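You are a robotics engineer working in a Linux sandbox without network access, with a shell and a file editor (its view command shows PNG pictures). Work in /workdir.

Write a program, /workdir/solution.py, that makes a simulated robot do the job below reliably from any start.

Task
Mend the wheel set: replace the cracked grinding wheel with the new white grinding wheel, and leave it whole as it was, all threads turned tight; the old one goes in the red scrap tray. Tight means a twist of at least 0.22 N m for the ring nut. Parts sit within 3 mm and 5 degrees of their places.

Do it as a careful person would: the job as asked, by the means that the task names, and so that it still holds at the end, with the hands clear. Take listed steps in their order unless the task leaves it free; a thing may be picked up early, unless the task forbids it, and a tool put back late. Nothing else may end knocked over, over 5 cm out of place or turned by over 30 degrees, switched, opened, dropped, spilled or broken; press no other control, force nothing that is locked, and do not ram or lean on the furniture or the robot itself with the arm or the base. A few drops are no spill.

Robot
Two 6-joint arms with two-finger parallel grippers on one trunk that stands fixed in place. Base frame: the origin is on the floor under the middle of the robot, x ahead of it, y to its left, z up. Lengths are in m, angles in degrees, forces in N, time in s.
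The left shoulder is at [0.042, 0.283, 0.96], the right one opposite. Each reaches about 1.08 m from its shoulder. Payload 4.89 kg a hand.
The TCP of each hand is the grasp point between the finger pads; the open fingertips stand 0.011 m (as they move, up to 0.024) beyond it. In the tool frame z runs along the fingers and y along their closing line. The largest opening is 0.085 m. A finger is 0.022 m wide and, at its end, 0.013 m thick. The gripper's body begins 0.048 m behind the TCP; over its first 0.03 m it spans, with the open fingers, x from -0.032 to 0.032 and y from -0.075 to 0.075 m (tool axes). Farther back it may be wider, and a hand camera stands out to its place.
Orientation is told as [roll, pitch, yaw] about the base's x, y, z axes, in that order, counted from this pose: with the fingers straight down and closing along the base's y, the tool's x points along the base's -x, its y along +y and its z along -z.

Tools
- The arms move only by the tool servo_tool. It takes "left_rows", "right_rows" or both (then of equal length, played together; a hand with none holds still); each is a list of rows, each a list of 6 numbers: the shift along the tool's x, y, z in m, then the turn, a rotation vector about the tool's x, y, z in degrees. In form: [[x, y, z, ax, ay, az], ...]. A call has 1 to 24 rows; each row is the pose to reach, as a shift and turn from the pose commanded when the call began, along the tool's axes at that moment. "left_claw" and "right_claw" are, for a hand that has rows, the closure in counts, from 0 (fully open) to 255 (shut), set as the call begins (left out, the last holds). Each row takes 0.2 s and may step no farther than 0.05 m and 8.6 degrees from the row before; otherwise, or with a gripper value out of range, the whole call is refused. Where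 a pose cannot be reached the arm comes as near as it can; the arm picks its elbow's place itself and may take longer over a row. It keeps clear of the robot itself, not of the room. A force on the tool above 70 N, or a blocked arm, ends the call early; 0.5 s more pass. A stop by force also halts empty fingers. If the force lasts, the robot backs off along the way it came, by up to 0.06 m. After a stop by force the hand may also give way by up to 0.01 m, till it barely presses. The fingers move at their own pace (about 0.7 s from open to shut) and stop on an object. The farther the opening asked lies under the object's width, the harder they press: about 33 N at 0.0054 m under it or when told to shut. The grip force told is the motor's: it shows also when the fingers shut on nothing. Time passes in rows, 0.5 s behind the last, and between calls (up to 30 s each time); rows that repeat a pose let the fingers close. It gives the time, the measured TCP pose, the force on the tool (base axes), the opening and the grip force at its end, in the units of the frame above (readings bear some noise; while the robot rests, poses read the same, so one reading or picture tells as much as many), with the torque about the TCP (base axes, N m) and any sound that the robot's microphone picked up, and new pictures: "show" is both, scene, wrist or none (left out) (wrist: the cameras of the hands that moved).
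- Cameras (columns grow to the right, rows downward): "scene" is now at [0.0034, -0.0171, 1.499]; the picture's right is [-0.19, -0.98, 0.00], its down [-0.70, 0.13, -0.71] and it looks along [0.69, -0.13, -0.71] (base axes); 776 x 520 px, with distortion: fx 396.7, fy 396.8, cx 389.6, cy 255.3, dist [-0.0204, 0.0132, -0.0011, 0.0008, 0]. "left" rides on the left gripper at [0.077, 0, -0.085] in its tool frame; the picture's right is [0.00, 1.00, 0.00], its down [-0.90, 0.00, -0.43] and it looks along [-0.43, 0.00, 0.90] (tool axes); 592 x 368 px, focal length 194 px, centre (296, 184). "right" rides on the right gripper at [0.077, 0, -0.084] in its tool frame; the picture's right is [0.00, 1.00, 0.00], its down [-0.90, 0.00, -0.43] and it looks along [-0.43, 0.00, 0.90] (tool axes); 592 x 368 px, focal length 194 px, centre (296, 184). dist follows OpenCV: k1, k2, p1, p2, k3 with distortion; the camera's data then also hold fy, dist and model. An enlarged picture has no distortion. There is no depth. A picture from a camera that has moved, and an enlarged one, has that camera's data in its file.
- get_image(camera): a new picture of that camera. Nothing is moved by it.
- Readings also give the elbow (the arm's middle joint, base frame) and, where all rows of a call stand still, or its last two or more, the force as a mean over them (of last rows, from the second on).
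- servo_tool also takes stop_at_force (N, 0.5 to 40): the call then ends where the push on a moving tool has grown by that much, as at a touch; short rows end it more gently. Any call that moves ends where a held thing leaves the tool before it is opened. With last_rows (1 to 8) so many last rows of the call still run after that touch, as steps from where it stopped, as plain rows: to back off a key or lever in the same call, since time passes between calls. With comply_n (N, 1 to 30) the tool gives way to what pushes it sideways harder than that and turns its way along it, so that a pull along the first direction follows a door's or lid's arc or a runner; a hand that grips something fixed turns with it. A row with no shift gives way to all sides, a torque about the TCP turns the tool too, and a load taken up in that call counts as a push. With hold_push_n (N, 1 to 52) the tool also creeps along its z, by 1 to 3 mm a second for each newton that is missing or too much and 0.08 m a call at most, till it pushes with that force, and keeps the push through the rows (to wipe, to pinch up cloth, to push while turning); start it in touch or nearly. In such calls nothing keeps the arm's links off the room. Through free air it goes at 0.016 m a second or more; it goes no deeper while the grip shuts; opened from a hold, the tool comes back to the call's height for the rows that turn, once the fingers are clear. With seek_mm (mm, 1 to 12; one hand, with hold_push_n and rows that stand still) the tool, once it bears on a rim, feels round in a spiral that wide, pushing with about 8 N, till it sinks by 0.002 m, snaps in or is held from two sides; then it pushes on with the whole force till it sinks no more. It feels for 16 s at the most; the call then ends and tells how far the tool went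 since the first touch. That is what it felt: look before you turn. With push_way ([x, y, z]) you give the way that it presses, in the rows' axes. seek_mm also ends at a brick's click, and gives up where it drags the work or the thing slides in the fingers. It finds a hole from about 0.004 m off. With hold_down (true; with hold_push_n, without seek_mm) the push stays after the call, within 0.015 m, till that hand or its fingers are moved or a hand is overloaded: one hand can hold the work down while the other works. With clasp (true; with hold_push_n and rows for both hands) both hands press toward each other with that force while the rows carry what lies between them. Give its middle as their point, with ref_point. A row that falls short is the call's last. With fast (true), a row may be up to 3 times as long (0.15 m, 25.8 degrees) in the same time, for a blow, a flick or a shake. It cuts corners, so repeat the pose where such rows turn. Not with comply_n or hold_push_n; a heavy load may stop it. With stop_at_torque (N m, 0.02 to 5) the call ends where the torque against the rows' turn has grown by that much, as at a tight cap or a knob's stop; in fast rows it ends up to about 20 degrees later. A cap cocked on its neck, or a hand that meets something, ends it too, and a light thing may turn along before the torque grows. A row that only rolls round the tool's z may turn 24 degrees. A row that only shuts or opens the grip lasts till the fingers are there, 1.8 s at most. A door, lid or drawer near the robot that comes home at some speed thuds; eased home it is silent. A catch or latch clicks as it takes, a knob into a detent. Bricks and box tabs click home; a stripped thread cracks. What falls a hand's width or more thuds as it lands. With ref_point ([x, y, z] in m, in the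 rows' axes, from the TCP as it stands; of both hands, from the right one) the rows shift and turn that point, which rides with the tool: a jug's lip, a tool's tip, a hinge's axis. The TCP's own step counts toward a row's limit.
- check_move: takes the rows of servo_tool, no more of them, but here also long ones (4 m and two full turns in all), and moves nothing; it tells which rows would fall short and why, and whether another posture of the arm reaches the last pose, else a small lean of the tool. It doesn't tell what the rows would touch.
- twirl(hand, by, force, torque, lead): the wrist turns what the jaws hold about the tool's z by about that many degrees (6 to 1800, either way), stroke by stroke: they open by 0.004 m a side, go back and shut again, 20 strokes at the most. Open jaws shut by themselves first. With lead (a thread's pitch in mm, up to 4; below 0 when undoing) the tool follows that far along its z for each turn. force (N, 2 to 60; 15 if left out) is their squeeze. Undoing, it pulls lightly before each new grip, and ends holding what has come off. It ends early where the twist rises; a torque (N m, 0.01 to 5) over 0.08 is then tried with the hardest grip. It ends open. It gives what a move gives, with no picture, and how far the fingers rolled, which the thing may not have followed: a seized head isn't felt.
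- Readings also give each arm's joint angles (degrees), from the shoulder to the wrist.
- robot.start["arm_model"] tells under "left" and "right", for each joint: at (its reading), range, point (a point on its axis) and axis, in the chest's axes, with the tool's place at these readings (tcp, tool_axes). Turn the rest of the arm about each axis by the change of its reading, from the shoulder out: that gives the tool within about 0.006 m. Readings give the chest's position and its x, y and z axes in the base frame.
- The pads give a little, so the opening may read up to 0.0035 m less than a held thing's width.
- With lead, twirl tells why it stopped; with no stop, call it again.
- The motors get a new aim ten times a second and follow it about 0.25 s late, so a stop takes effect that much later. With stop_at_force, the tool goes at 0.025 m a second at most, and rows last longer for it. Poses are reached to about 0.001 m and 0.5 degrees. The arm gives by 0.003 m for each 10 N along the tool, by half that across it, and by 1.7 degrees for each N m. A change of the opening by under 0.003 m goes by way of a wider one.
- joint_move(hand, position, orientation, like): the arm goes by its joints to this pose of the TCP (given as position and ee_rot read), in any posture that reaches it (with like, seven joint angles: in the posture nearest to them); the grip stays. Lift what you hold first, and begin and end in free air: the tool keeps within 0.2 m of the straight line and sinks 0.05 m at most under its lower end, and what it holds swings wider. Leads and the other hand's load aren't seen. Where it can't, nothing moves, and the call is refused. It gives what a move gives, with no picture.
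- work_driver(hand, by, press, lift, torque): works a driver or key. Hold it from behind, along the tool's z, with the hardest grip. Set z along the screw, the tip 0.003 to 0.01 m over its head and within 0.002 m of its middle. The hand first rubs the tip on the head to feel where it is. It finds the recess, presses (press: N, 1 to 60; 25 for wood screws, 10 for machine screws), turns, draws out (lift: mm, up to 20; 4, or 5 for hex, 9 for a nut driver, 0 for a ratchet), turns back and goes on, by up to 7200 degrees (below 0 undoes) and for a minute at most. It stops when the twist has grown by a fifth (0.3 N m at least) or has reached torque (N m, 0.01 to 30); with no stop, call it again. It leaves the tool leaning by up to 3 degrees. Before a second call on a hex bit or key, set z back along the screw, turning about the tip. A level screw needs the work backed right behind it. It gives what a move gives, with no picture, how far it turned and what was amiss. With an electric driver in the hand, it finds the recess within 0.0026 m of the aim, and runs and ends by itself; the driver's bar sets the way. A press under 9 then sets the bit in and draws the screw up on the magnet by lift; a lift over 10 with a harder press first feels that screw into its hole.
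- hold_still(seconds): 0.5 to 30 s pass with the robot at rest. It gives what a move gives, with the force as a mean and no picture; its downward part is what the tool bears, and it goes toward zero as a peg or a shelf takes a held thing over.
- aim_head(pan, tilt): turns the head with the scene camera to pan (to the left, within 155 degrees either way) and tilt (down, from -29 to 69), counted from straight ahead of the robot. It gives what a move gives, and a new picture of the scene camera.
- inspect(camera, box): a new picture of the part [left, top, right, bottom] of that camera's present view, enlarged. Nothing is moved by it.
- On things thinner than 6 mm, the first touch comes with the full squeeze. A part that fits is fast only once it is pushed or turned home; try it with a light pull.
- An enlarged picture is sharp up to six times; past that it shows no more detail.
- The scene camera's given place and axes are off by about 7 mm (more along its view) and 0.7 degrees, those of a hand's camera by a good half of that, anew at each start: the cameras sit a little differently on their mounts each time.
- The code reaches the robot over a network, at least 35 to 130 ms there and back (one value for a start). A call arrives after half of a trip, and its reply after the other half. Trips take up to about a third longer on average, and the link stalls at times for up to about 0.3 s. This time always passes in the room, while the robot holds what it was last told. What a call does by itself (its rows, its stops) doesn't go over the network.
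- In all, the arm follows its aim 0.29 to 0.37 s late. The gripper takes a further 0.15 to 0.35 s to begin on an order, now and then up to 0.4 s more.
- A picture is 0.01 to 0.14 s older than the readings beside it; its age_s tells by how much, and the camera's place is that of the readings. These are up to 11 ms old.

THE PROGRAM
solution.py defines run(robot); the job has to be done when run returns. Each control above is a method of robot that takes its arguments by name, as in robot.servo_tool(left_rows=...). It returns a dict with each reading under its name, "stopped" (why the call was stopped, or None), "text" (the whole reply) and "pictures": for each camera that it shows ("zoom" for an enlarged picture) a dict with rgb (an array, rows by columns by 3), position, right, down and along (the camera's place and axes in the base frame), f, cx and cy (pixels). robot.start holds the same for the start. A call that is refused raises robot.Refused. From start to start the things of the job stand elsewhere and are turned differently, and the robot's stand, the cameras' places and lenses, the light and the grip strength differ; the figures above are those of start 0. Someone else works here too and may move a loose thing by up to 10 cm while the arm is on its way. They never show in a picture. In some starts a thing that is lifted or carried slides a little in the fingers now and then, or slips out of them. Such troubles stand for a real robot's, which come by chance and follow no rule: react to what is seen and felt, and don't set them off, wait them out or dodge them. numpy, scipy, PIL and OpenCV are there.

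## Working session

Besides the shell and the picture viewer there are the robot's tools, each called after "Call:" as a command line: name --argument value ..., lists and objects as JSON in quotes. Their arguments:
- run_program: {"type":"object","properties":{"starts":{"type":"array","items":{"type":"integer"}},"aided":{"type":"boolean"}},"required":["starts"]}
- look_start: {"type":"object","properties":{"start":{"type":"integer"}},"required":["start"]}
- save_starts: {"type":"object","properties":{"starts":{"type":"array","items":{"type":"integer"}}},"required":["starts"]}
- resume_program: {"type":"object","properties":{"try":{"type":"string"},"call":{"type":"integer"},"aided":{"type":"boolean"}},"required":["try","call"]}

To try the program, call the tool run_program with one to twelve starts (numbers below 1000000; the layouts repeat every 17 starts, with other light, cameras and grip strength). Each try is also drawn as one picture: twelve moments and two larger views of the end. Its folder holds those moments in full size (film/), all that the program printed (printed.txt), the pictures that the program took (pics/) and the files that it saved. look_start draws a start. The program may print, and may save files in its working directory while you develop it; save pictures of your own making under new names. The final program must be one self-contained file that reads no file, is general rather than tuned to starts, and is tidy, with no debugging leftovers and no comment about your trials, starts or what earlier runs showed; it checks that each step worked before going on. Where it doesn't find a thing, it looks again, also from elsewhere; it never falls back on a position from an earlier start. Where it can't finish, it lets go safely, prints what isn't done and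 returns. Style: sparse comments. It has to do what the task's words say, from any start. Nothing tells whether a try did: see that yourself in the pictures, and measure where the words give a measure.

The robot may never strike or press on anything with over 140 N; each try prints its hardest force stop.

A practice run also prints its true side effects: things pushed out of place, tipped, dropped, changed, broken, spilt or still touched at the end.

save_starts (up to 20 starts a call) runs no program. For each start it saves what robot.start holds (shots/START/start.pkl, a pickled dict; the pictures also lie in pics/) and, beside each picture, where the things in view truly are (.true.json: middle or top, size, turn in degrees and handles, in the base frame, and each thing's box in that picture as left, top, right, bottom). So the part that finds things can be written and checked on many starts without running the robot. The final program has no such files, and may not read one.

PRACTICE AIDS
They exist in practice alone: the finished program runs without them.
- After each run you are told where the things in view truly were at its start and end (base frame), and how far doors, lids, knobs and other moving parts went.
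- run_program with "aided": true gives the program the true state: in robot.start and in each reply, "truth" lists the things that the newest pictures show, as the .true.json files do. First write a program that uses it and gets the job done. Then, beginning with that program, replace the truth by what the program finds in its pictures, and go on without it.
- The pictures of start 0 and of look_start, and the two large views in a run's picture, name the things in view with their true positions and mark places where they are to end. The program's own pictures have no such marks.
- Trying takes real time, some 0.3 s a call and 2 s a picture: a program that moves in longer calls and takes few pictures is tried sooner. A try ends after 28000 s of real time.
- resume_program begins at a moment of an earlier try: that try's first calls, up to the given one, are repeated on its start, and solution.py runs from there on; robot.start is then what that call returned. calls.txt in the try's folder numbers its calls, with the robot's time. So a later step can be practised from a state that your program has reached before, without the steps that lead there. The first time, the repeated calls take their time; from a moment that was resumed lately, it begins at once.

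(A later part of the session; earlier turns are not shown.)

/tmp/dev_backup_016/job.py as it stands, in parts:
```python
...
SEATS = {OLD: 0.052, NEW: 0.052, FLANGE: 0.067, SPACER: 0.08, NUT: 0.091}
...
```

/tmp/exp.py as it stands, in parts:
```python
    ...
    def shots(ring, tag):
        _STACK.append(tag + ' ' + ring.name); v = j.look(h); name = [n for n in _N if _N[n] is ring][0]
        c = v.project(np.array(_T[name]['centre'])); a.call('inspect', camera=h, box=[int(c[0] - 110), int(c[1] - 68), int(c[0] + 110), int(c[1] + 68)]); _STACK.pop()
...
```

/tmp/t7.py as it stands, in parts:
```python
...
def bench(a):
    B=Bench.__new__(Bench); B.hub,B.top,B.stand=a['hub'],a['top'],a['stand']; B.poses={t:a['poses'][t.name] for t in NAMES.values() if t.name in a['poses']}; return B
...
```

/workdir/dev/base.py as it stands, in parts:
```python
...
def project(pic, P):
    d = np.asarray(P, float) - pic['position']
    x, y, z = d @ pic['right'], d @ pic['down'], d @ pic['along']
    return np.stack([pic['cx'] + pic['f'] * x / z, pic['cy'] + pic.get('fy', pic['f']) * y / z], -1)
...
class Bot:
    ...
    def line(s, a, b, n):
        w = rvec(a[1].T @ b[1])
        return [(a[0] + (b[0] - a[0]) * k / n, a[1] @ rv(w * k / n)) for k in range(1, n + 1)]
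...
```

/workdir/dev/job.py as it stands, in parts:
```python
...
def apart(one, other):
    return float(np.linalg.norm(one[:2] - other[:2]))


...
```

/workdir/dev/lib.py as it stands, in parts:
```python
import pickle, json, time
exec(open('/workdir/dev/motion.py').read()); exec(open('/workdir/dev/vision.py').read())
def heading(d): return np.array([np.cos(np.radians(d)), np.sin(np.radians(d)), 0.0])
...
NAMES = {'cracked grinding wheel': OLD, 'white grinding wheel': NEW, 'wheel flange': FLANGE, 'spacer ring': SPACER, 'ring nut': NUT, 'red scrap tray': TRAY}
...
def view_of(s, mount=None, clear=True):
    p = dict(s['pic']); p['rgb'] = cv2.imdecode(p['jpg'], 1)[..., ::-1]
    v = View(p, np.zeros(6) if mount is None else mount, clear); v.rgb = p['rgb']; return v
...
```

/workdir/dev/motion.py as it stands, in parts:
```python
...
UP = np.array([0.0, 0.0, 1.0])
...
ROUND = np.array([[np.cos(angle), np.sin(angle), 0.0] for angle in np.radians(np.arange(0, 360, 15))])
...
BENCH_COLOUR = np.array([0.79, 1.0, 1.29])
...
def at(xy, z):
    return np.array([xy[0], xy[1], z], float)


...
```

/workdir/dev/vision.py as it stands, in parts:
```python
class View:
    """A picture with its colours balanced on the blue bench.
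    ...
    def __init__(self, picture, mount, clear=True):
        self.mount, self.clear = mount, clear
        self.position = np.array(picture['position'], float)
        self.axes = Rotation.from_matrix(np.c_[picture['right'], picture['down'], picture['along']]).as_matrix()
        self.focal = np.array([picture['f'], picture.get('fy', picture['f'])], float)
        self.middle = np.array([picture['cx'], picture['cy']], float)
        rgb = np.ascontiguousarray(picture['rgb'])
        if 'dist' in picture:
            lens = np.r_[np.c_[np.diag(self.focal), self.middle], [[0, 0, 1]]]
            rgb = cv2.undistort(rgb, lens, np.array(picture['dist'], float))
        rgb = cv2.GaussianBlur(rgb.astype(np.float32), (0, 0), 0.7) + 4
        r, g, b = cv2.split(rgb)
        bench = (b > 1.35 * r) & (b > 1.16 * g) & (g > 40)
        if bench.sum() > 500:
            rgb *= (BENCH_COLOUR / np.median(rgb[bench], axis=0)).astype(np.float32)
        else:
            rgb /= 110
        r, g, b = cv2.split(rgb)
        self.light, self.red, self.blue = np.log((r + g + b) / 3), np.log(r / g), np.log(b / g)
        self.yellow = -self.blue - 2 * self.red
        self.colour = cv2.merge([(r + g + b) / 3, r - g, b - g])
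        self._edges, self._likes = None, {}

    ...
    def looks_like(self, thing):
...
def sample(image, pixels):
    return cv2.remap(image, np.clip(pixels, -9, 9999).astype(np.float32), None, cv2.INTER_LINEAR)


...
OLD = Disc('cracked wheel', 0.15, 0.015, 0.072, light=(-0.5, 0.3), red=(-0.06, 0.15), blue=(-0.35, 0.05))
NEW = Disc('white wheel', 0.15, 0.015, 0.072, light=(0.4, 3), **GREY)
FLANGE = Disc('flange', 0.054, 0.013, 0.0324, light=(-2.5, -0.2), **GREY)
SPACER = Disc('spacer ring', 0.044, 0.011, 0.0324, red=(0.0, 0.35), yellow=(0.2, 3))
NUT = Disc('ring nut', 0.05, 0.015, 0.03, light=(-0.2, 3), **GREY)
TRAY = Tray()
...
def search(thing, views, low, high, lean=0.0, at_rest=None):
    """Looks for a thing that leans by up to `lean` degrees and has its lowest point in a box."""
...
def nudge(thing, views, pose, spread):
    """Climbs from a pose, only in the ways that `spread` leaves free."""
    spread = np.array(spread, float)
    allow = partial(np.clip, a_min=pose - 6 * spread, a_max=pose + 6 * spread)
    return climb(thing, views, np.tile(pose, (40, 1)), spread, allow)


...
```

View /workdir/runs/027_start72/film.png

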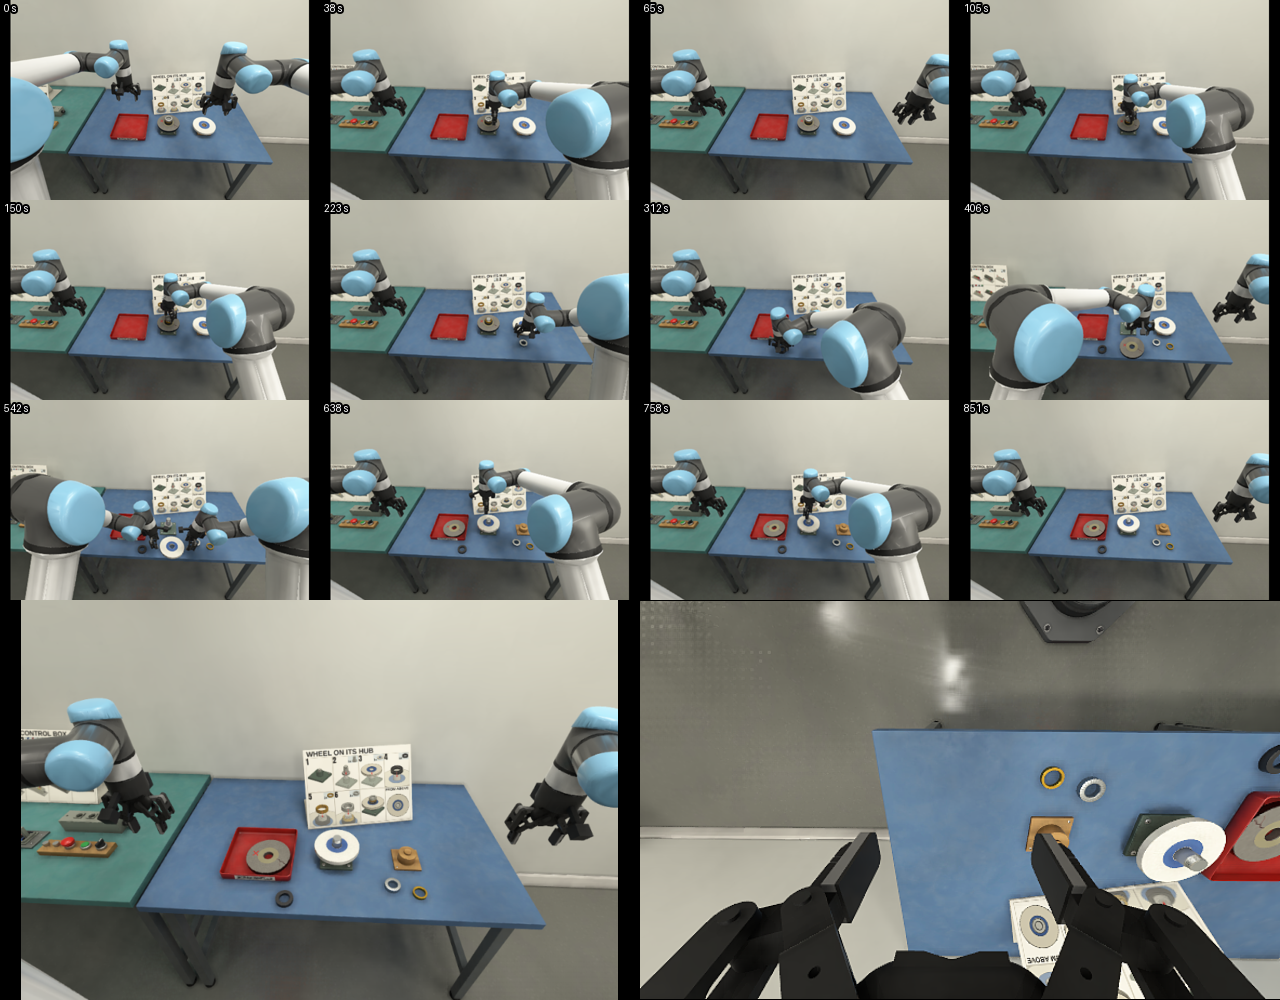

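```bash
cd /workdir; cat dev/show.py; grep -n -E "pic |is_home|mount_wheel|survey|take_off|scrap_wheel" runs/027_start72/trace.txt | sed 's/  */ /g' | tr '\n' ';' | cut -c1-2500
```

```text
exec(open('/workdir/dev/lib.py').read())
import sys
S=pickle.load(open(f'/workdir/runs/{sys.argv[1]}/shots.pkl','rb')); ims=[]
for i in sys.argv[3:]:
    im=cv2.imdecode(S[int(i)]['pic']['jpg'],1); im=cv2.resize(im,(592,int(im.shape[0]*592/im.shape[1])),interpolation=cv2.INTER_AREA)
    cv2.putText(im,i+' '+S[int(i)]['tag'].split('/')[-1],(4,14),0,0.5,(0,255,255),1); ims.append(im)
tile(ims,int(sys.argv[2]))
1:survey ;3: pic 0 scene;12: pic 1 left;16: pic 2 left;20: pic 3 left;24: pic 4 left;31: pic 5 right;35: pic 6 right;39: pic 7 right;43: pic 8 right;52: pic 9 scene;53: pic 10 scene;60: pic 11 scene;61: pic 12 scene;66: pic 13 right;67: pic 14 right;72:take_off ring nut;109: pic 15 right;110: pic 16 right;114: pic 17 right;115: pic 18 right;130: pic 19 right;155: pic 20 right;156: pic 21 right;163:take_off spacer ring;178: pic 22 right;179: pic 23 right;186:take_off flange;200: pic 24 right;201: pic 25 right;208:scrap_wheel ;210: pic 26 scene;211: pic 27 scene;215: pic 28 right;216: pic 29 right;226: pic 30 right;250: pic 31 scene;251: pic 32 scene;255: pic 33 right;256: pic 34 right;271: pic 35 left;290: pic 36 scene;291: pic 37 scene;295: pic 38 left;296: pic 39 left;300:mount_wheel ;302: pic 40 right;303: pic 41 right;305: pic 42 right;319: pic 43 right;338: pic 44 right;339: pic 45 right;341: pic 46 right;356: pic 47 right;377: pic 48 right;383: pic 49 right;391: is_home white wheel;392: pic 50 right;393: => is_home False ;395: pic 51 right;396: pic 52 right;404: is_home white wheel;405: pic 53 right;406: => is_home False ;408: pic 54 right;409: pic 55 right;411: pic 56 right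;419: is_home white wheel;420: pic 57 right;421: => is_home False ;423: pic 58 right;424: pic 59 right;432: is_home white wheel;433: pic 60 right;434: => is_home False ;436: pic 61 right;437: pic 62 right;445: is_home white wheel;446: pic 63 right;447: => is_home False ;449: pic 64 right;450: pic 65 right;458: is_home white wheel;459: pic 66 right;460: => is_home False ;462: pic 67 right;463: pic 68 right;471: is_home white wheel;472: pic 69 right;473: => is_home False ;475: pic 70 right;476: pic 71 right;478: pic 72 right;486: is_home white wheel;487: pic 73 right;488: => is_home False ;490: pic 74 right;491: pic 75 right;499: is_home white wheel;500: pic 76 right;501: => is_home False ;503: pic 77 right;504: pic 78 right;512: is_home white wheel;513: pic 79 right;514: => is_home False ;516: pic 80 right;517: pic 81 right;525: is_home white wheel;526: pic 82 right;527: => is_home False ;
```

```bash
cd /workdir; python3 dev/show.py 027_start72 3 13 40 44 50 51 52; cat > /tmp/t13.py <<'EOF'
exec(open('/workdir/dev/lib.py').read()); exec(open('/workdir/dev/job.py').read())
S=pickle.load(open('/workdir/runs/027_start72/shots.pkl','rb'))
for i in (50,51,52,53):
    s=S[i]; v=view_of(s, s['mount']); disc=NEW
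    face=at(s['hub'], s['top']+0.067)
    near_half = face + ROUND[ROUND @ (v.position - face) > 0] * (disc.radius + disc.inner) / 2
    px=v.project(near_half)[None]
    r,g,b=cv2.split(v.rgb.astype(np.float32)+4); bench=(b > 1.35 * r) & (b > 1.16 * g) & (g > 40)
    print(i, 'bench', bench.sum(), np.median(v.rgb[bench],axis=0), 'rgb', sample(v.rgb.astype(np.float32),px).mean(1), [ (n, sample(getattr(v,n),px).mean().round(3)) for n in ('light','red','blue')], sample(v.looks_like(NEW),px).round(2))
EOF
python3 /tmp/t13.py
```

```text
50 bench 1442 [ 64.  86. 112.] rgb [[194.9949 194.7886 162.1169]] [('light', np.float32(0.746)), ('red', np.float32(0.034)), ('blue', np.float32(-0.19))] [[0.26 0.08 0.09 0.06 0.06 0.08 0.05 0.17 0.2  0.18 0.18 0.14]]
51 bench 1450 [ 72.  96. 125.] rgb [[216.8625 216.3712 180.6649]] [('light', np.float32(0.74)), ('red', np.float32(0.036)), ('blue', np.float32(-0.182))] [[0.34 0.2  0.2  0.14 0.15 0.18 0.21 0.25 0.24 0.27 0.25 0.25]]
52 bench 1352 [ 58.  79. 104.] rgb [[189.8111 189.8114 157.9659]] [('light', np.float32(0.81)), ('red', np.float32(0.05)), ('blue', np.float32(-0.189))] [[0.15 0.08 0.15 0.12 0.14 0.14 0.18 0.1  0.19 0.11 0.13 0.11]]
53 bench 1432 [ 68.  91. 119.] rgb [[203.7992 203.4567 169.4004]] [('light', np.float32(0.737)), ('red', np.float32(0.037)), ('blue', np.float32(-0.186))] [[0.3  0.11 0.17 0.15 0.2  0.07 0.08 0.23 0.19 0.19 0.19 0.18]]
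```

View /tmp/m.png

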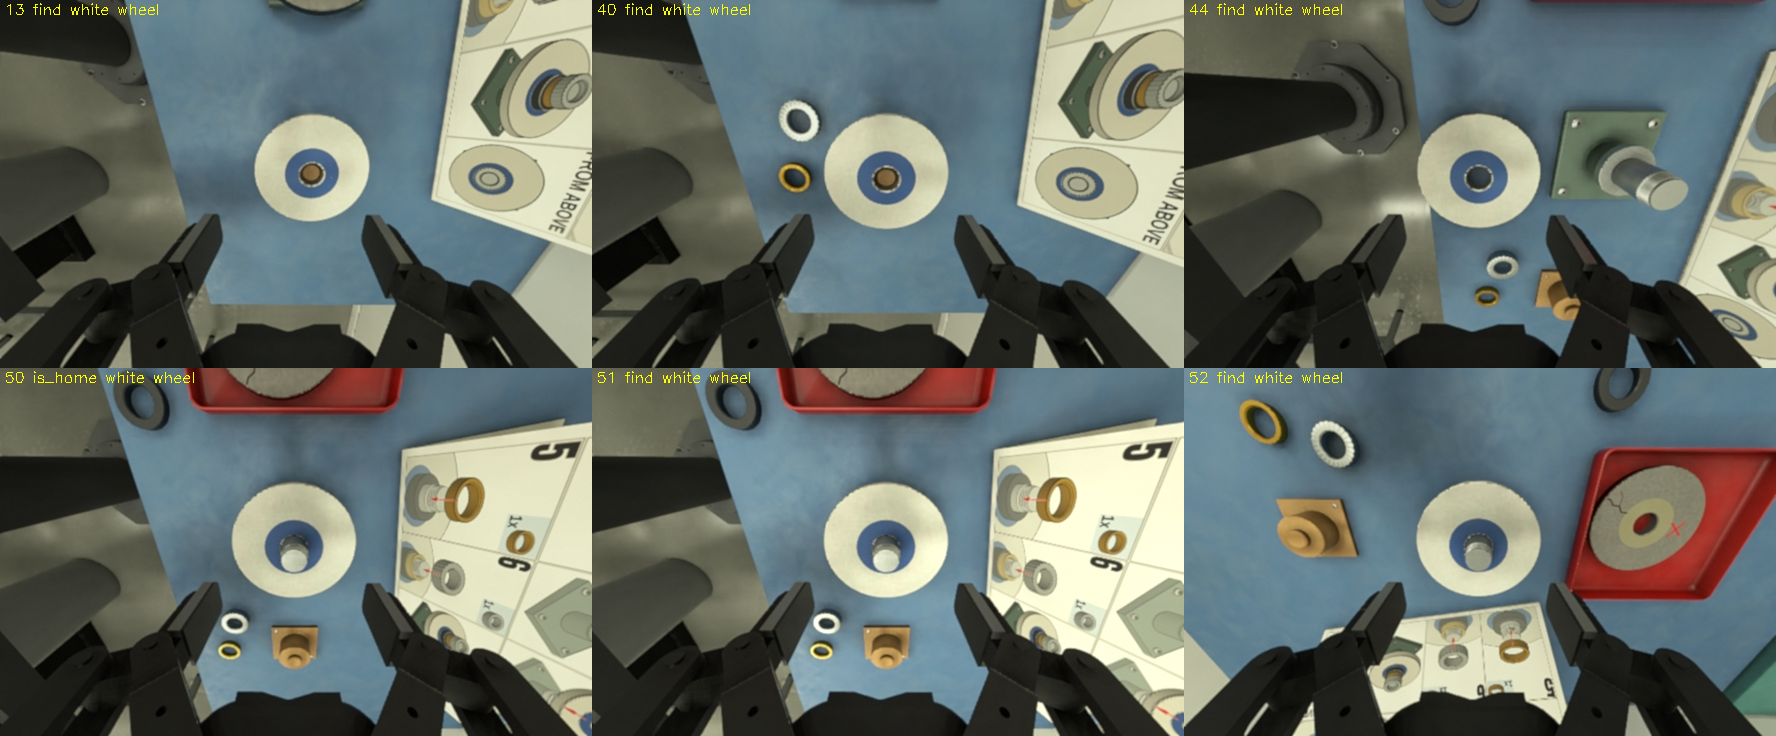

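```bash
cd /workdir; cat > /tmp/t14.py <<'EOF'
import glob
exec(open('/workdir/dev/lib.py').read()); exec(open('/workdir/dev/job.py').read())
R=[]
for n in list(range(17))+list(range(500,560)):
    s = pickle.load(open(f'/workdir/shots/{n}/start.pkl','rb'))
    hub=None
    for f in glob.glob(f'/workdir/shots/{n}/pics/*.true.json'):
        t=json.load(open(f)); things = t if isinstance(t, list) else t.get('things', t.get('truth'))
        for x in things:
            if x['name'].startswith('cracked'): hub=np.array(x['centre'])
    if hub is None: print('no hub', n); continue
    g=np.array([[hub[0]+x,hub[1]+y,0.72] for x in np.arange(-0.19,-0.12,0.005) for y in np.arange(-0.35,0.35,0.005)])
    for cam,p in s['pictures'].items():
        v=View(p,np.zeros(6)); px=v.project(g); ok=(px[:,0]>2)&(px[:,1]>2)&(px[:,0]<v.light.shape[1]-3)&(px[:,1]<v.light.shape[0]-3)
        rgb=cv2.GaussianBlur(np.ascontiguousarray(p['rgb']).astype(np.float32),(0,0),0.7)+4
        c=sample(rgb,px[ok][None])[0] if ok.sum() else np.zeros((0,3)); c=c[(c[:,1]>55)&(c[:,2]>1.1*c[:,0])]
        if len(c)<100: continue
        m=np.median(c,0); r,gg,b=cv2.split(rgb); old=(b > 1.35 * r) & (b > 1.16 * gg) & (gg > 40)
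        R.append((n,cam,m,old.sum(),rgb))
M=np.array([r[2] for r in R]); bg=np.log(M[:,2]/M[:,1]); gr=np.log(M[:,1]/M[:,0])
print(len(R)); 
for name,x in (('b/g',bg),('g/r',gr),('b/r',bg+gr),('hue',bg-gr)): print(name,np.percentile(x,[0,1,5,50,95,99,100]).round(3), x.std().round(3))
for i in np.argsort(bg)[:8]: print(R[i][:4], bg[i].round(3), gr[i].round(3))
pickle.dump([(r[0],r[1],r[2]) for r in R],open('/tmp/bench_true.pkl','wb'))
# chroma histogram of all pictures after balancing with the true colour
H=np.zeros((200,200))
for n,cam,m,_,rgb in R:
    x=rgb[::3,::3].reshape(-1,3); x=x[x[:,1]>40]*(BENCH_COLOUR/m)
    H+=np.histogram2d(np.log(x[:,2]/x[:,1]),np.log(x[:,1]/x[:,0]),200,[[-1,1],[-1,1]])[0]
im=np.log1p(H); im=(im/im.max()*255).astype(np.uint8)[::-1]; im=cv2.applyColorMap(cv2.resize(im,None,fx=4,fy=4,interpolation=0),cv2.COLORMAP_TURBO)
for k in np.arange(-1,1,0.2):
    q=int((k+1)*400); cv2.line(im,(q,0),(q,800),(90,90,90)); cv2.line(im,(0,800-q),(800,800-q),(90,90,90)); cv2.putText(im,'%.1f'%k,(q,795),0,0.4,(255,255,255)); cv2.putText(im,'%.1f'%k,(0,800-q),0,0.4,(255,255,255))
cv2.imwrite('/tmp/m.png',im)
EOF
python3 /tmp/t14.py
```

```text
231
b/g [0.149 0.153 0.169 0.229 0.278 0.3   0.308] 0.032
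g/r [0.128 0.151 0.174 0.226 0.282 0.312 0.32 ] 0.032
b/r [0.295 0.333 0.361 0.452 0.551 0.583 0.604] 0.057
hue [-0.08  -0.077 -0.054  0.003  0.04   0.064  0.079] 0.029
(3, 'left', array([130.1013, 150.5278, 174.6647], dtype=float32), np.int64(42143)) 0.149 0.146
(535, 'scene', array([110.6593, 136.4594, 158.8855], dtype=float32), np.int64(12248)) 0.152 0.21
(523, 'scene', array([114.1316, 143.0349, 166.5955], dtype=float32), np.int64(33965)) 0.152 0.226
(515, 'left', array([123.9853, 149.7101, 174.8628], dtype=float32), np.int64(49890)) 0.155 0.189
(559, 'left', array([116.8262, 135.6603, 158.5828], dtype=float32), np.int64(43036)) 0.156 0.149
(530, 'left', array([120.6462, 153.1582, 179.9928], dtype=float32), np.int64(43556)) 0.161 0.239
(549, 'left', array([120.4875, 143.9233, 169.416 ], dtype=float32), np.int64(49865)) 0.163 0.178
(523, 'left', array([129.0439, 157.5234, 185.6686], dtype=float32), np.int64(41434)) 0.164 0.199
```

View /tmp/m.png

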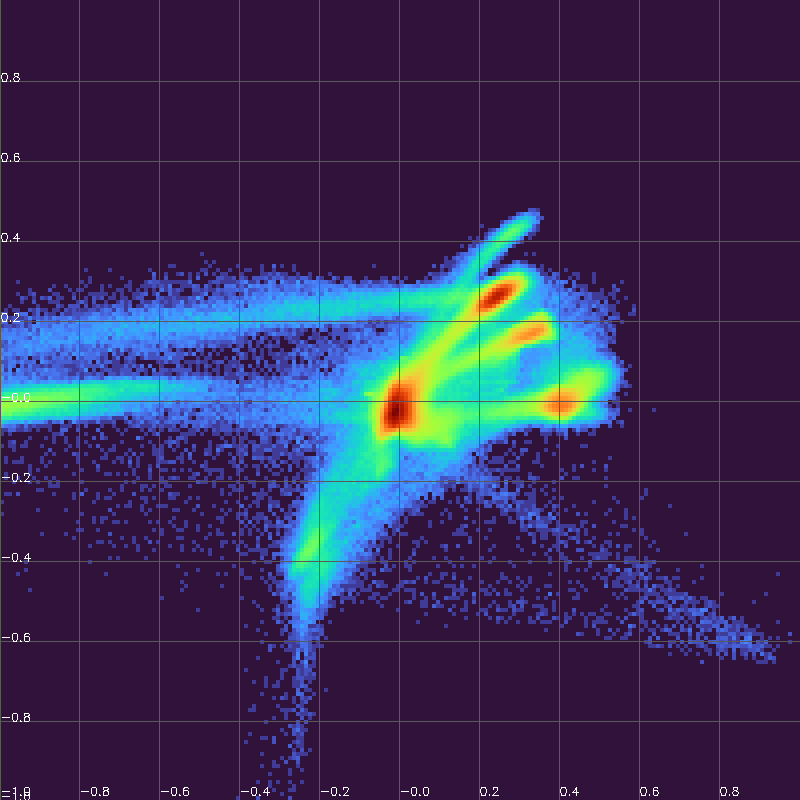

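```bash
cd /workdir; grep -n -E "TRUTH (ring nut|spacer|wheel fl)|^take_off|^scrap|=> find |put_down (ring|spa|fla)|INJECT|pic (2[0-9]|3[0-9])" runs/027_start67/trace.txt | sed 's/  */ /g' | cut -c1-130 | head -90
```

```text
70: => find [0.8674, -0.3107, 0.7676] t0.2 err [-0.6, -0.7, 0.6] tilt 0 [0.8674, -0.3107, 0.7676] t0.2
72:take_off ring nut
74: TRUTH ring nut [0.868, -0.07, 0.823] -104.0 0
75: TRUTH ring nut [0.868, -0.07, 0.826] 16.0 0
78: TRUTH ring nut [0.868, -0.07, 0.827] -104.0 0
80: TRUTH ring nut [0.867, -0.071, 0.83] -104.0 0
81: TRUTH ring nut [0.868, -0.071, 0.826] -104.0 0
86: put_down ring nut (right) [0.7625, -0.2258, 0.7273] t0.0 0
88: TRUTH ring nut [0.868, -0.072, 0.838] -104.0 0
90: TRUTH ring nut [0.761, -0.227, 0.735] 135.0 0
93: TRUTH ring nut [0.76, -0.226, 0.728] 135.0 0
105: => find [0.7594, -0.2272, 0.7273] t0.0 err [-0.6, -1.2, 0.3] tilt 0 [0.7594, -0.2272, 0.7273] t0.0
108:take_off spacer ring
111: put_down spacer ring (right) [0.6975, -0.2858, 0.7253] t0.0 0
113: TRUTH spacer ring [0.869, -0.071, 0.835] -88.0 0
115: TRUTH spacer ring [0.817, -0.135, 0.803] -88.0 0
117: INJECT carry spacer ring row 7 of 25
118: TRUTH spacer ring [0.787, -0.195, 0.734] -2.0 157
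132: pic 20 right
133: pic 21 right
135: pic 22 right
138: => find [0.786, -0.1963, 0.7326] t22.1 err [-1.0, -1.3, -1.4] tilt 157 [0.786, -0.1963, 0.7326] t22.1
150: pic 23 right
158: put_down spacer ring (right) [0.6975, -0.2858, 0.7253] t0.0 0
160: TRUTH spacer ring [0.788, -0.195, 0.749] -6.0 156
162: TRUTH spacer ring [0.701, -0.285, 0.744] -46.0 157
165: TRUTH spacer ring [0.7, -0.286, 0.733] -46.0 157
167: TRUTH spacer ring [0.701, -0.286, 0.725] -45.0 180
173: pic 24 right
174: pic 25 right
178: => find [0.6999, -0.2864, 0.7253] t0.0 err [-1.1, -0.4, 0.3] tilt 180 [0.6999, -0.2864, 0.7253] t0.0
181:take_off flange
184: put_down flange (right) [0.7375, -0.3608, 0.7263] t0.0 0
186: TRUTH wheel flange [0.868, -0.07, 0.835] -87.0 0
188: TRUTH wheel flange [0.819, -0.186, 0.726] 44.0 180
189: TRUTH ring nut [0.73, -0.17, 0.728] 136.0 0
192: TRUTH ring nut [0.718, -0.148, 0.727] 137.0 0
197: pic 26 right
198: pic 27 right
202: => find [0.8182, -0.187, 0.7263] t0.0 err [-0.8, -1.0, 0.3] tilt 180 [0.8182, -0.187, 0.7263] t0.0
213: pic 28 right
221: put_down flange (right) [0.7375, -0.3608, 0.7263] t0.0 0
223: TRUTH wheel flange [0.819, -0.185, 0.755] 44.0 180
225: TRUTH wheel flange [0.74, -0.361, 0.736] -26.0 180
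228: TRUTH wheel flange [0.739, -0.361, 0.727] -26.0 180
235: pic 29 right
236: pic 30 right
240: => find [0.7378, -0.3618, 0.7263] t0.0 err [-1.2, -0.8, 0.3] tilt 180 [0.7378, -0.3618, 0.7263] t0.0
243:scrap_wheel 
245: pic 31 scene
246: pic 32 scene
250: pic 33 right
251: pic 34 right
254: => find [0.8672, -0.0713, 0.7791] t0.2 err [-0.8, -1.3, 0.1] tilt 0 [0.8672, -0.0713, 0.7791] t0.2
260: pic 35 right
291: pic 36 scene
292: pic 37 scene
296: pic 38 right
297: pic 39 right
301: => find [0.7175, -0.0466, 0.7273] t0.0 err [-0.5, -0.6, 0.3] tilt 0 [0.7175, -0.0466, 0.7273] t0.0
330: => find [0.7174, -0.0467, 0.7273] t0.0 err [-0.6, -0.7, 0.3] tilt 0 [0.7174, -0.0467, 0.7273] t0.0
359: => find [0.7175, -0.0467, 0.7273] t0.0 err [-0.5, -0.7, 0.3] tilt 0 [0.7175, -0.0467, 0.7273] t0.0
388: => find [0.7175, -0.0467, 0.7273] t0.0 err [-0.5, -0.7, 0.3] tilt 0 [0.7175, -0.0467, 0.7273] t0.0
416: => find [0.7175, -0.0468, 0.7273] t0.0 err [-0.5, -0.8, 0.3] tilt 0 [0.7175, -0.0468, 0.7273] t0.0
446: => find [0.7178, -0.0468, 0.7273] t0.0 err [-0.2, -0.8, 0.3] tilt 0 [0.7178, -0.0468, 0.7273] t0.0
474: => find [0.7174, -0.0466, 0.7273] t0.0 err [-0.6, -0.6, 0.3] tilt 0 [0.7174, -0.0466, 0.7273] t0.0
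503: => find [0.7176, -0.0467, 0.7273] t0.0 err [-0.4, -0.7, 0.3] tilt 0 [0.7176, -0.0467, 0.7273] t0.0
533: => find [0.7175, -0.0467, 0.7273] t0.0 err [-0.5, -0.7, 0.3] tilt 0 [0.7175, -0.0467, 0.7273] t0.0
563: => find [0.7176, -0.0465, 0.7273] t0.0 err [-0.4, -0.5, 0.3] tilt 0 [0.7176, -0.0465, 0.7273] t0.0
592: => find [0.7175, -0.0468, 0.7273] t0.0 err [-0.5, -0.8, 0.3] tilt 0 [0.7175, -0.0468, 0.7273] t0.0
```

View /workdir/runs/027_start67/film.png

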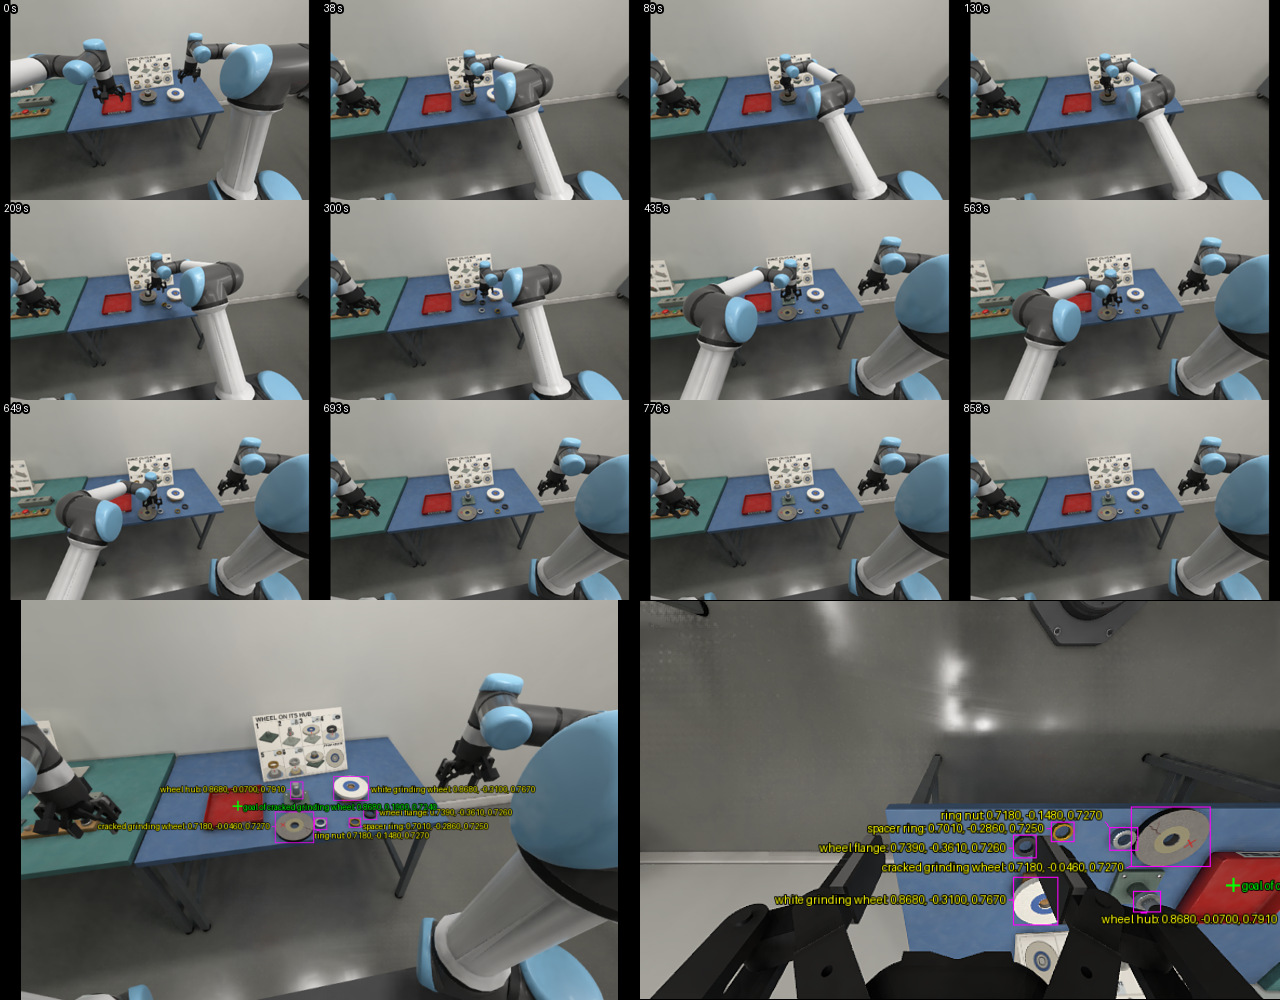

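```bash
cd /workdir; python3 - <<'EOF'
p='/workdir/dev/vision.py'; s=open(p).read()
old=s[s.index("        rgb = cv2.GaussianBlur(rgb.astype(np.float32), (0, 0), 0.7) + 4\n"):s.index("        r, g, b = cv2.split(rgb)\n        self.light")]
new='''        rgb = (cv2.GaussianBlur(rgb.astype(np.float32), (0, 0), 0.7) + 4) / 110
        lit = rgb[..., 1] > 0.36
        for blueness in (1.06, 1.16):
            r, g, b = cv2.split(rgb)
            bench = lit & (b > blueness * g) & (b > 1.16 * blueness * r)
            if bench.sum() > 500:
                rgb *= (BENCH_COLOUR / np.median(rgb[bench], axis=0)).astype(np.float32)
'''
open(p,'w').write(s.replace(old,new))
EOF
cat > /tmp/t15.py <<'EOF'
# balance under extra casts: how much do the balanced channels change?
import glob
exec(open('/workdir/dev/lib.py').read())
T=pickle.load(open('/tmp/bench_true.pkl','rb'))
worst={}
for n,cam,m in T[::3]+T[1::6]+T[2::6]:
    p=dict(pickle.load(open(f'/workdir/shots/{n}/start.pkl','rb'))['pictures'][cam]); p.pop('dist',None)
    rgb=p['rgb'].astype(np.float32)
    for name,(gr,bg) in dict(own=(None,None),yellow=(0.12,0.09),green=(0.27,0.09),pink=(0.10,0.27),blue=(0.35,0.35),cyan=(0.36,0.22),violet=(0.22,0.36)).items():
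        gain=np.ones(3) if gr is None else np.array([np.exp(-gr)*m[1]/m[0],1,np.exp(bg)*m[1]/m[2]])
        p['rgb']=np.clip((rgb+4)*gain-4,0,255); v=View(p,np.zeros(6))
        x=cv2.GaussianBlur(p['rgb'].astype(np.float32),(0,0),0.7)+4
        dr=np.median(v.red-np.log(x[...,0]/x[...,1]))+np.log(m[0]*gain[0]/m[1])-np.log(0.79); db=np.median(v.blue-np.log(x[...,2]/x[...,1]))+np.log(m[2]*gain[2]/m[1])-np.log(1.29)
        worst.setdefault((name,cam=='scene'),[]).append((dr,db))
for k,v in worst.items(): v=np.array(v); print(k,len(v),'red',v[:,0].min().round(3),v[:,0].max().round(3),'blue',v[:,1].min().round(3),v[:,1].max().round(3))
EOF
python3 /tmp/t15.py; python3 /tmp/t13.py
```

```text
('own', True) 77 red -0.0 0.039 blue -0.009 0.039
('yellow', True) 77 red -0.004 0.04 blue -0.009 0.036
('green', True) 77 red -0.0 0.039 blue -0.009 0.037
('pink', True) 77 red 0.0 0.039 blue -0.009 0.039
('blue', True) 77 red -0.015 0.097 blue -0.008 0.164
('cyan', True) 77 red -0.0 0.039 blue -0.009 0.039
('violet', True) 77 red -0.0 0.038 blue -0.009 0.038
('own', False) 78 red -0.006 0.027 blue -0.026 0.008
('yellow', False) 78 red -0.006 0.027 blue -0.026 0.008
('green', False) 78 red -0.006 0.027 blue -0.026 0.008
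('pink', False) 78 red -0.006 0.027 blue -0.026 0.008
('blue', False) 78 red -0.006 0.08 blue -0.024 0.061
('cyan', False) 78 red -0.006 0.027 blue -0.026 0.008
('violet', False) 78 red -0.006 0.027 blue -0.026 0.008
50 bench 1442 [ 64.  86. 112.] rgb [[194.9949 194.7886 162.1169]] [('light', np.float32(0.504)), ('red', np.float32(-0.01)), ('blue', np.float32(-0.023))] [[1. 1. 1. 1. 1. 1. 1. 1. 1. 1. 1. 1.]]
51 bench 1450 [ 72.  96. 125.] rgb [[216.8625 216.3712 180.6649]] [('light', np.float32(0.501)), ('red', np.float32(-0.011)), ('blue', np.float32(-0.02))] [[1. 1. 1. 1. 1. 1. 1. 1. 1. 1. 1. 1.]]
52 bench 1352 [ 58.  79. 104.] rgb [[189.8111 189.8114 157.9659]] [('light', np.float32(0.44)), ('red', np.float32(0.014)), ('blue', np.float32(-0.027))] [[1.   1.   0.67 0.84 0.93 1.   1.   1.   1.   1.   1.   1.  ]]
53 bench 1432 [ 68.  91. 119.] rgb [[203.7992 203.4567 169.4004]] [('light', np.float32(0.498)), ('red', np.float32(-0.011)), ('blue', np.float32(-0.022))] [[1. 1. 1. 1. 1. 1. 1. 1. 1. 1. 1. 1.]]
```

```bash
cd /workdir; ls runs | tr '\n' ' ' | fold -w 200; ls runs/*/shots.pkl | wc -l; cat > /tmp/t16.py <<'EOF'
import glob,sys
exec(open('/workdir/dev/lib.py').read()); exec(open('/workdir/dev/job.py').read())
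BY={d.name:d for d in (OLD,NEW,FLANGE,SPACER,NUT,TRAY)}; TN={v:k for k,v in NAMES.items()}
out=[]; rng=np.random.default_rng(0)
for f in sorted(glob.glob('/workdir/runs/02[0127]_*/shots.pkl')):
    S=pickle.load(open(f,'rb')); k=0
    for i,s in enumerate(S):
        if s['cam']!='scene' or i==0 or S[i-1]['cam']!='scene' or 'survey' in s['tag'] or S[i-1]['pic']['f']>=s['pic']['f']: continue
        k+=1
        if k>3: break
        v=view_of(s,s['mount'])
        for name,pose in s['poses'].items():
            d=BY[name]
            if d is TRAY or apart(pose,s['hub'])<0.014: continue
            t=s['truth'].get(TN[d]); true=t is not None and np.linalg.norm(np.array(t['centre'])-pose[:3])<0.005
            now,score=nudge(d,[v],pose,[0.002,0.002,0,0,0,0])
            a=rng.uniform(0,6.28); r=rng.uniform(0.02,0.1); q=pose+np.r_[r*np.cos(a),r*np.sin(a),0,0,0,0]
            n2,s2=nudge(d,[v],q,[0.002,0.002,0,0,0,0])
            out.append((f.split('/')[3],i,name,true,score,apart(now,pose),s2,apart(n2,q),r))
pickle.dump(out,open('/tmp/stock.pkl','wb'))
for name in BY:
    o=[x for x in out if x[2]==name and x[3]]
    if o: print(name,len(o),'score',np.percentile([x[4] for x in o],[0,2,10,50]).round(2),'shift',np.percentile([x[5]*1e3 for x in o],[50,90,98,100]).round(1),'false',np.percentile([x[6] for x in o],[50,90,98,100]).round(2))
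for x in sorted([x for x in out if x[3]],key=lambda x:x[4])[:10]: print(x[:3],round(x[4],2),round(x[5]*1e3,1))
print('untrue'); 
for x in [x for x in out if not x[3]]: print(x[:3],round(x[4],2),round(x[5]*1e3,1))
EOF
OMP_NUM_THREADS=1 timeout 560 python3 /tmp/t16.py
```

```text
002_start4 003_start4 004_start4 005_start4 006_start4 007_start4 008_start4 009_start4 010_start4 011_start4 012_start4 013_start13 013_start3 013_start6 014_start3 014_start6 015_start13 015_start3 
015_start4 016_start4 017_start0 017_start1 017_start10 017_start11 017_start12 017_start13 017_start2 017_start4 017_start5 017_start7 017_start8 017_start9 018_start0 018_start13 018_start14 018_sta
rt15 018_start16 018_start18 018_start19 018_start20 018_start21 018_start23 018_start5 018_start8 019_start0 019_start13 019_start15 019_start16 019_start20 019_start24 019_start26 019_start27 019_st
art28 019_start29 019_start5 019_start8 020_start30 020_start31 020_start32 020_start33 020_start34 020_start35 020_start36 020_start37 020_start38 020_start39 020_start40 020_start41 021_start42 021_
start43 021_start44 021_start45 021_start46 021_start47 021_start48 021_start49 021_start50 021_start51 021_start52 021_start53 022_start45 022_start52 022_start54 022_start55 022_start56 022_start57 
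022_start58 022_start59 022_start60 022_start61 022_start62 022_start63 023_start100 023_start101 023_start102 023_start103 023_start104 023_start105 023_start106 023_start107 023_start108 023_start10
9 023_start110 023_start111 027_start45 027_start64 027_start65 027_start66 027_start67 027_start68 027_start69 027_start70 027_start71 027_start72 027_start73 027_start74 90
cracked wheel 48 score [0.44 0.5  0.54 0.66] shift [2.9 6.8 7.4 8.1] false [0.15 0.22 0.25 0.35]
white wheel 135 score [0.62 0.67 0.8  0.86] shift [3.5 6.2 7.4 7.8] false [0.14 0.2  0.37 0.79]
flange 118 score [0.5  0.55 0.57 0.6 ] shift [ 3.2  8.6 10.9 11.4] false [0.08 0.13 0.22 0.56]
spacer ring 124 score [0.67 0.67 0.69 0.76] shift [ 3.1  7.8  9.4 10. ] false [0.   0.15 0.19 0.42]
ring nut 125 score [0.78 0.79 0.79 0.81] shift [2.4 6.1 6.6 6.8] false [0.12 0.3  0.38 0.66]
('022_start59', 32, 'cracked wheel') 0.44 4.1
('022_start52', 43, 'flange') 0.5 5.9
('027_start73', 35, 'cracked wheel') 0.5 8.1
('020_start34', 30, 'cracked wheel') 0.52 5.2
('020_start38', 32, 'cracked wheel') 0.53 4.8
('021_start50', 32, 'cracked wheel') 0.53 0.5
('020_start34', 35, 'cracked wheel') 0.55 6.7
('020_start37', 30, 'flange') 0.55 5.8
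('020_start37', 35, 'flange') 0.55 5.7
('020_start37', 25, 'flange') 0.55 5.7
untrue
('020_start30', 30, 'cracked wheel') 0.48 2.9
('020_start32', 33, 'cracked wheel') 0.39 1.8
('020_start33', 32, 'cracked wheel') 0.26 11.4
('020_start36', 32, 'cracked wheel') 0.49 5.1
('020_start37', 35, 'cracked wheel') 0.35 12.7
('020_start39', 30, 'cracked wheel') 0.18 16.9
('020_start39', 35, 'cracked wheel') 0.17 15.1
('020_start40', 35, 'cracked wheel') 0.6 12.2
('020_start41', 35, 'cracked wheel') 0.35 12.7
('021_start42', 26, 'flange') 0.0 0.0
('021_start43', 28, 'ring nut') 0.39 12.9
('021_start43', 33, 'ring nut') 0.4 12.9
('021_start43', 38, 'cracked wheel') 0.24 9.7
('021_start43', 38, 'ring nut') 0.4 12.9
('021_start44', 21, 'spacer ring') 0.29 9.3
('021_start44', 68, 'cracked wheel') 0.5 3.6
('021_start45', 35, 'cracked wheel') 0.16 10.6
('021_start46', 30, 'cracked wheel') 0.39 7.8
('021_start46', 35, 'cracked wheel') 0.33 9.5
('021_start47', 27, 'cracked wheel') 0.18 11.5
('021_start49', 30, 'cracked wheel') 0.53 1.6
('021_start51', 26, 'flange') 0.1 16.9
('021_start52', 22, 'ring nut') 0.14 15.0
('022_start52', 38, 'cracked wheel') 0.39 12.4
('022_start52', 43, 'cracked wheel') 0.31 12.0
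('022_start54', 27, 'cracked wheel') 0.15 13.5
('022_start55', 41, 'flange') 0.54 1.8
('022_start55', 41, 'spacer ring') 0.72 1.3
('022_start55', 46, 'cracked wheel') 0.67 2.2
('022_start55', 46, 'flange') 0.54 1.9
('022_start55', 46, 'spacer ring') 0.72 1.0
('022_start55', 51, 'cracked wheel') 0.15 16.4
('022_start55', 51, 'flange') 0.54 1.6
('022_start55', 51, 'spacer ring') 0.72 1.0
('022_start62', 39, 'cracked wheel') 0.26 10.3
('022_start63', 35, 'flange') 0.01 12.1
('027_start45', 34, 'flange') 0.61 2.2
('027_start45', 39, 'cracked wheel') 0.69 3.2
('027_start45', 39, 'flange') 0.62 2.1
('027_start45', 44, 'cracked wheel') 0.67 2.1
('027_start45', 44, 'flange') 0.62 2.2
('027_start64', 26, 'ring nut') 0.02 10.2
('027_start64', 86, 'ring nut') 0.18 16.6
('027_start65', 31, 'cracked wheel') 0.38 2.4
('027_start67', 32, 'ring nut') 0.0 0.0
('027_start67', 37, 'ring nut') 0.0 0.0
('027_start67', 42, 'ring nut') 0.0 0.0
('027_start69', 27, 'cracked wheel') 0.2 8.9
('027_start69', 33, 'cracked wheel') 0.26 11.8
('027_start70', 34, 'cracked wheel') 0.65 5.6
('027_start70', 39, 'cracked wheel') 0.25 13.7
('027_start72', 27, 'flange') 0.64 6.5
('027_start72', 27, 'spacer ring') 0.82 8.1
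('027_start72', 32, 'cracked wheel') 0.64 6.6
('027_start72', 32, 'flange') 0.64 6.6
('027_start72', 32, 'spacer ring') 0.82 8.1
('027_start72', 37, 'cracked wheel') 0.61 7.2
('027_start72', 37, 'flange') 0.64 6.5
('027_start72', 37, 'spacer ring') 0.82 8.2
('027_start73', 30, 'cracked wheel') 0.55 2.0
```

```bash
cd /workdir; cat > /tmp/t17.py <<'EOF'
import glob,sys
exec(open('/workdir/dev/lib.py').read()); exec(open('/workdir/dev/job.py').read())
BY={d.name:d for d in (OLD,NEW,FLANGE,SPACER,NUT,TRAY)}; TN={v:k for k,v in NAMES.items()}
cast=[]; col={}
for f in sorted(glob.glob('/workdir/runs/0[12][0-9]_*/shots.pkl')):
    run=f.split('/')[3]
    if run<'017': continue
    S=pickle.load(open(f,'rb')); done=set()
    for i,s in enumerate(S):
        if s['cam']=='scene': continue
        last=s['tag'].split('/')[-1].strip()
        if last.startswith('calibrate') and s['cam'] not in done:
            done.add(s['cam']); v=view_of(s); x=cv2.GaussianBlur(v.rgb.astype(np.float32),(0,0),0.7)+4
            gr=0.236+np.median(v.red-np.log(x[...,0]/x[...,1])); bg=0.255-np.median(v.blue-np.log(x[...,2]/x[...,1])); cast.append((gr,bg,run,s['cam']))
        if last.startswith('is_home'):
            d=BY[last[8:]]; t=s['truth'].get(TN[d]); face=at(s['hub'], s['top']+SEATS[d]+d.thickness)
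            if not (run=='027_start72' or t and np.linalg.norm(np.array(t['centre'])+UP*d.thickness/2-face)<0.003): continue
            v=view_of(s,s['mount']); nh = face + ROUND[ROUND @ (v.position - face) > 0] * (d.radius + d.inner) / 2; px=v.project(nh)[None]
            col.setdefault(d.name,[]).append([np.median(sample(getattr(v,n),px)) for n in ('light','red','blue','yellow')]+[sample(v.looks_like(d),px).mean()])
c=np.array([x[:2] for x in cast]); print(len(c),'g/r',np.percentile(c[:,0],[0,2,50,98,100]),'b/g',np.percentile(c[:,1],[0,2,50,98,100]),'b/r',np.percentile(c.sum(1),[0,2,50,98,100]))
print(sorted(cast,key=lambda x:x[1])[:4])
for k,v in col.items():
    v=np.array(v); print(k,len(v),BY[k].look)
    for j,n in enumerate(('light','red','blue','yellow','like')): print('   ',n,np.percentile(v[:,j],[0,2,10,50,90,98,100]).round(2))
EOF
OMP_NUM_THREADS=1 timeout 560 python3 /tmp/t17.py
```

```text
166 g/r [0.1646 0.1801 0.2325 0.2979 0.3398] b/g [0.1024 0.1738 0.2277 0.304  0.311 ] b/r [0.3546 0.3667 0.4636 0.5837 0.6183]
[(np.float32(0.25639558), np.float32(0.10238095), '027_start72', 'right'), (np.float32(0.20747687), np.float32(0.16721398), '020_start34', 'right'), (np.float32(0.19011417), np.float32(0.17238754), '019_start29', 'left'), (np.float32(0.21349189), np.float32(0.17320254), '018_start19', 'left')]
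white wheel 109 {'light': (0.4, 3), 'red': (-0.1, 0.1), 'blue': (-0.12, 0.1)}
    light [0.42 0.43 0.46 0.51 0.55 0.57 0.6 ]
    red [-0.02 -0.02 -0.01 -0.    0.01  0.01  0.02]
    blue [-0.05 -0.04 -0.04 -0.03 -0.02 -0.    0.01]
    yellow [-0.01  0.    0.02  0.04  0.05  0.06  0.07]
    like [0.84 0.87 0.96 1.   1.   1.   1.  ]
flange 100 {'light': (-2.5, -0.2), 'red': (-0.1, 0.1), 'blue': (-0.12, 0.1)}
    light [-0.89 -0.86 -0.83 -0.69 -0.31 -0.18 -0.1 ]
    red [-0.03 -0.03 -0.02 -0.01 -0.    0.    0.01]
    blue [0.   0.01 0.01 0.03 0.05 0.06 0.06]
    yellow [-0.06 -0.04 -0.03 -0.01  0.01  0.02  0.03]
    like [0.57 0.84 1.   1.   1.   1.   1.  ]
spacer ring 102 {'red': (0.0, 0.35), 'yellow': (0.2, 3)}
    light [-0.32 -0.28 -0.22 -0.05  0.42  0.52  0.6 ]
    red [-0.04 -0.01  0.06  0.2   0.23  0.24  0.24]
    blue [-0.92 -0.88 -0.87 -0.82 -0.7  -0.38 -0.25]
    yellow [0.26 0.34 0.38 0.42 0.46 0.55 0.62]
    like [0.65 0.79 1.   1.   1.   1.   1.  ]
```

```bash
cd /workdir; for r in runs/02[0127]_*; do python3 - $r <<'EOF'
import sys,re
L=open(sys.argv[1]+'/trace.txt').read().split('\n'); out=[]; n=0; last=None
for l in L:
    l=l.strip()
    if l.startswith('find '): n=0; name=l[5:]
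    if l.startswith('pic'): n+=1
    if l.startswith('search'): last=re.search(r', (0\.\d+)\)',l)
    if l.startswith('=> find ') and n>12: out.append((name,n,re.search(r'\] (t[\d.]+ err.*tilt \d+)',l)[1]))
if out: print(sys.argv[1],out)
EOF
done
```

```text
runs/020_start39 [('cracked wheel', 29, 't0.2 err [40.0, -237.1, -21.3] tilt 61')]
runs/021_start43 [('white wheel', 15, 't58.0 err [0.4, -0.3, 1.1] tilt 57')]
runs/021_start44 [('spacer ring', 40, 't84.4 err [0.4, 0.4, 0.3] tilt 90')]
runs/022_start45 [('flange', 47, 't20.1 err [1.5, 0.7, 12.4] tilt 0'), ('flange', 50, 't21.5 err [1.6, 0.5, 12.2] tilt 0'), ('flange', 50, 't21.9 err [1.6, 0.5, 12.7] tilt 0'), ('flange', 47, 't21.4 err [1.6, 0.6, 12.6] tilt 0')]
runs/022_start61 [('flange', 35, 't15.3 err [-0.0, 1.3, 7.8] tilt 0')]
runs/022_start63 [('flange', 50, 't74.6 err [-1.0, 6.4, 0.7] tilt 90')]
runs/027_start64 [('ring nut', 59, 't90.0 err [153.8, -23.0, 4.7] tilt 0'), ('ring nut', 59, 't3.8 err [25.0, 49.5, 77.5] tilt 0'), ('ring nut', 59, 't68.7 err [19.4, 40.3, 100.3] tilt 0')]
runs/027_start66 [('ring nut', 14, 't87.1 err [-1.0, -1.1, 1.7] tilt 90')]
```

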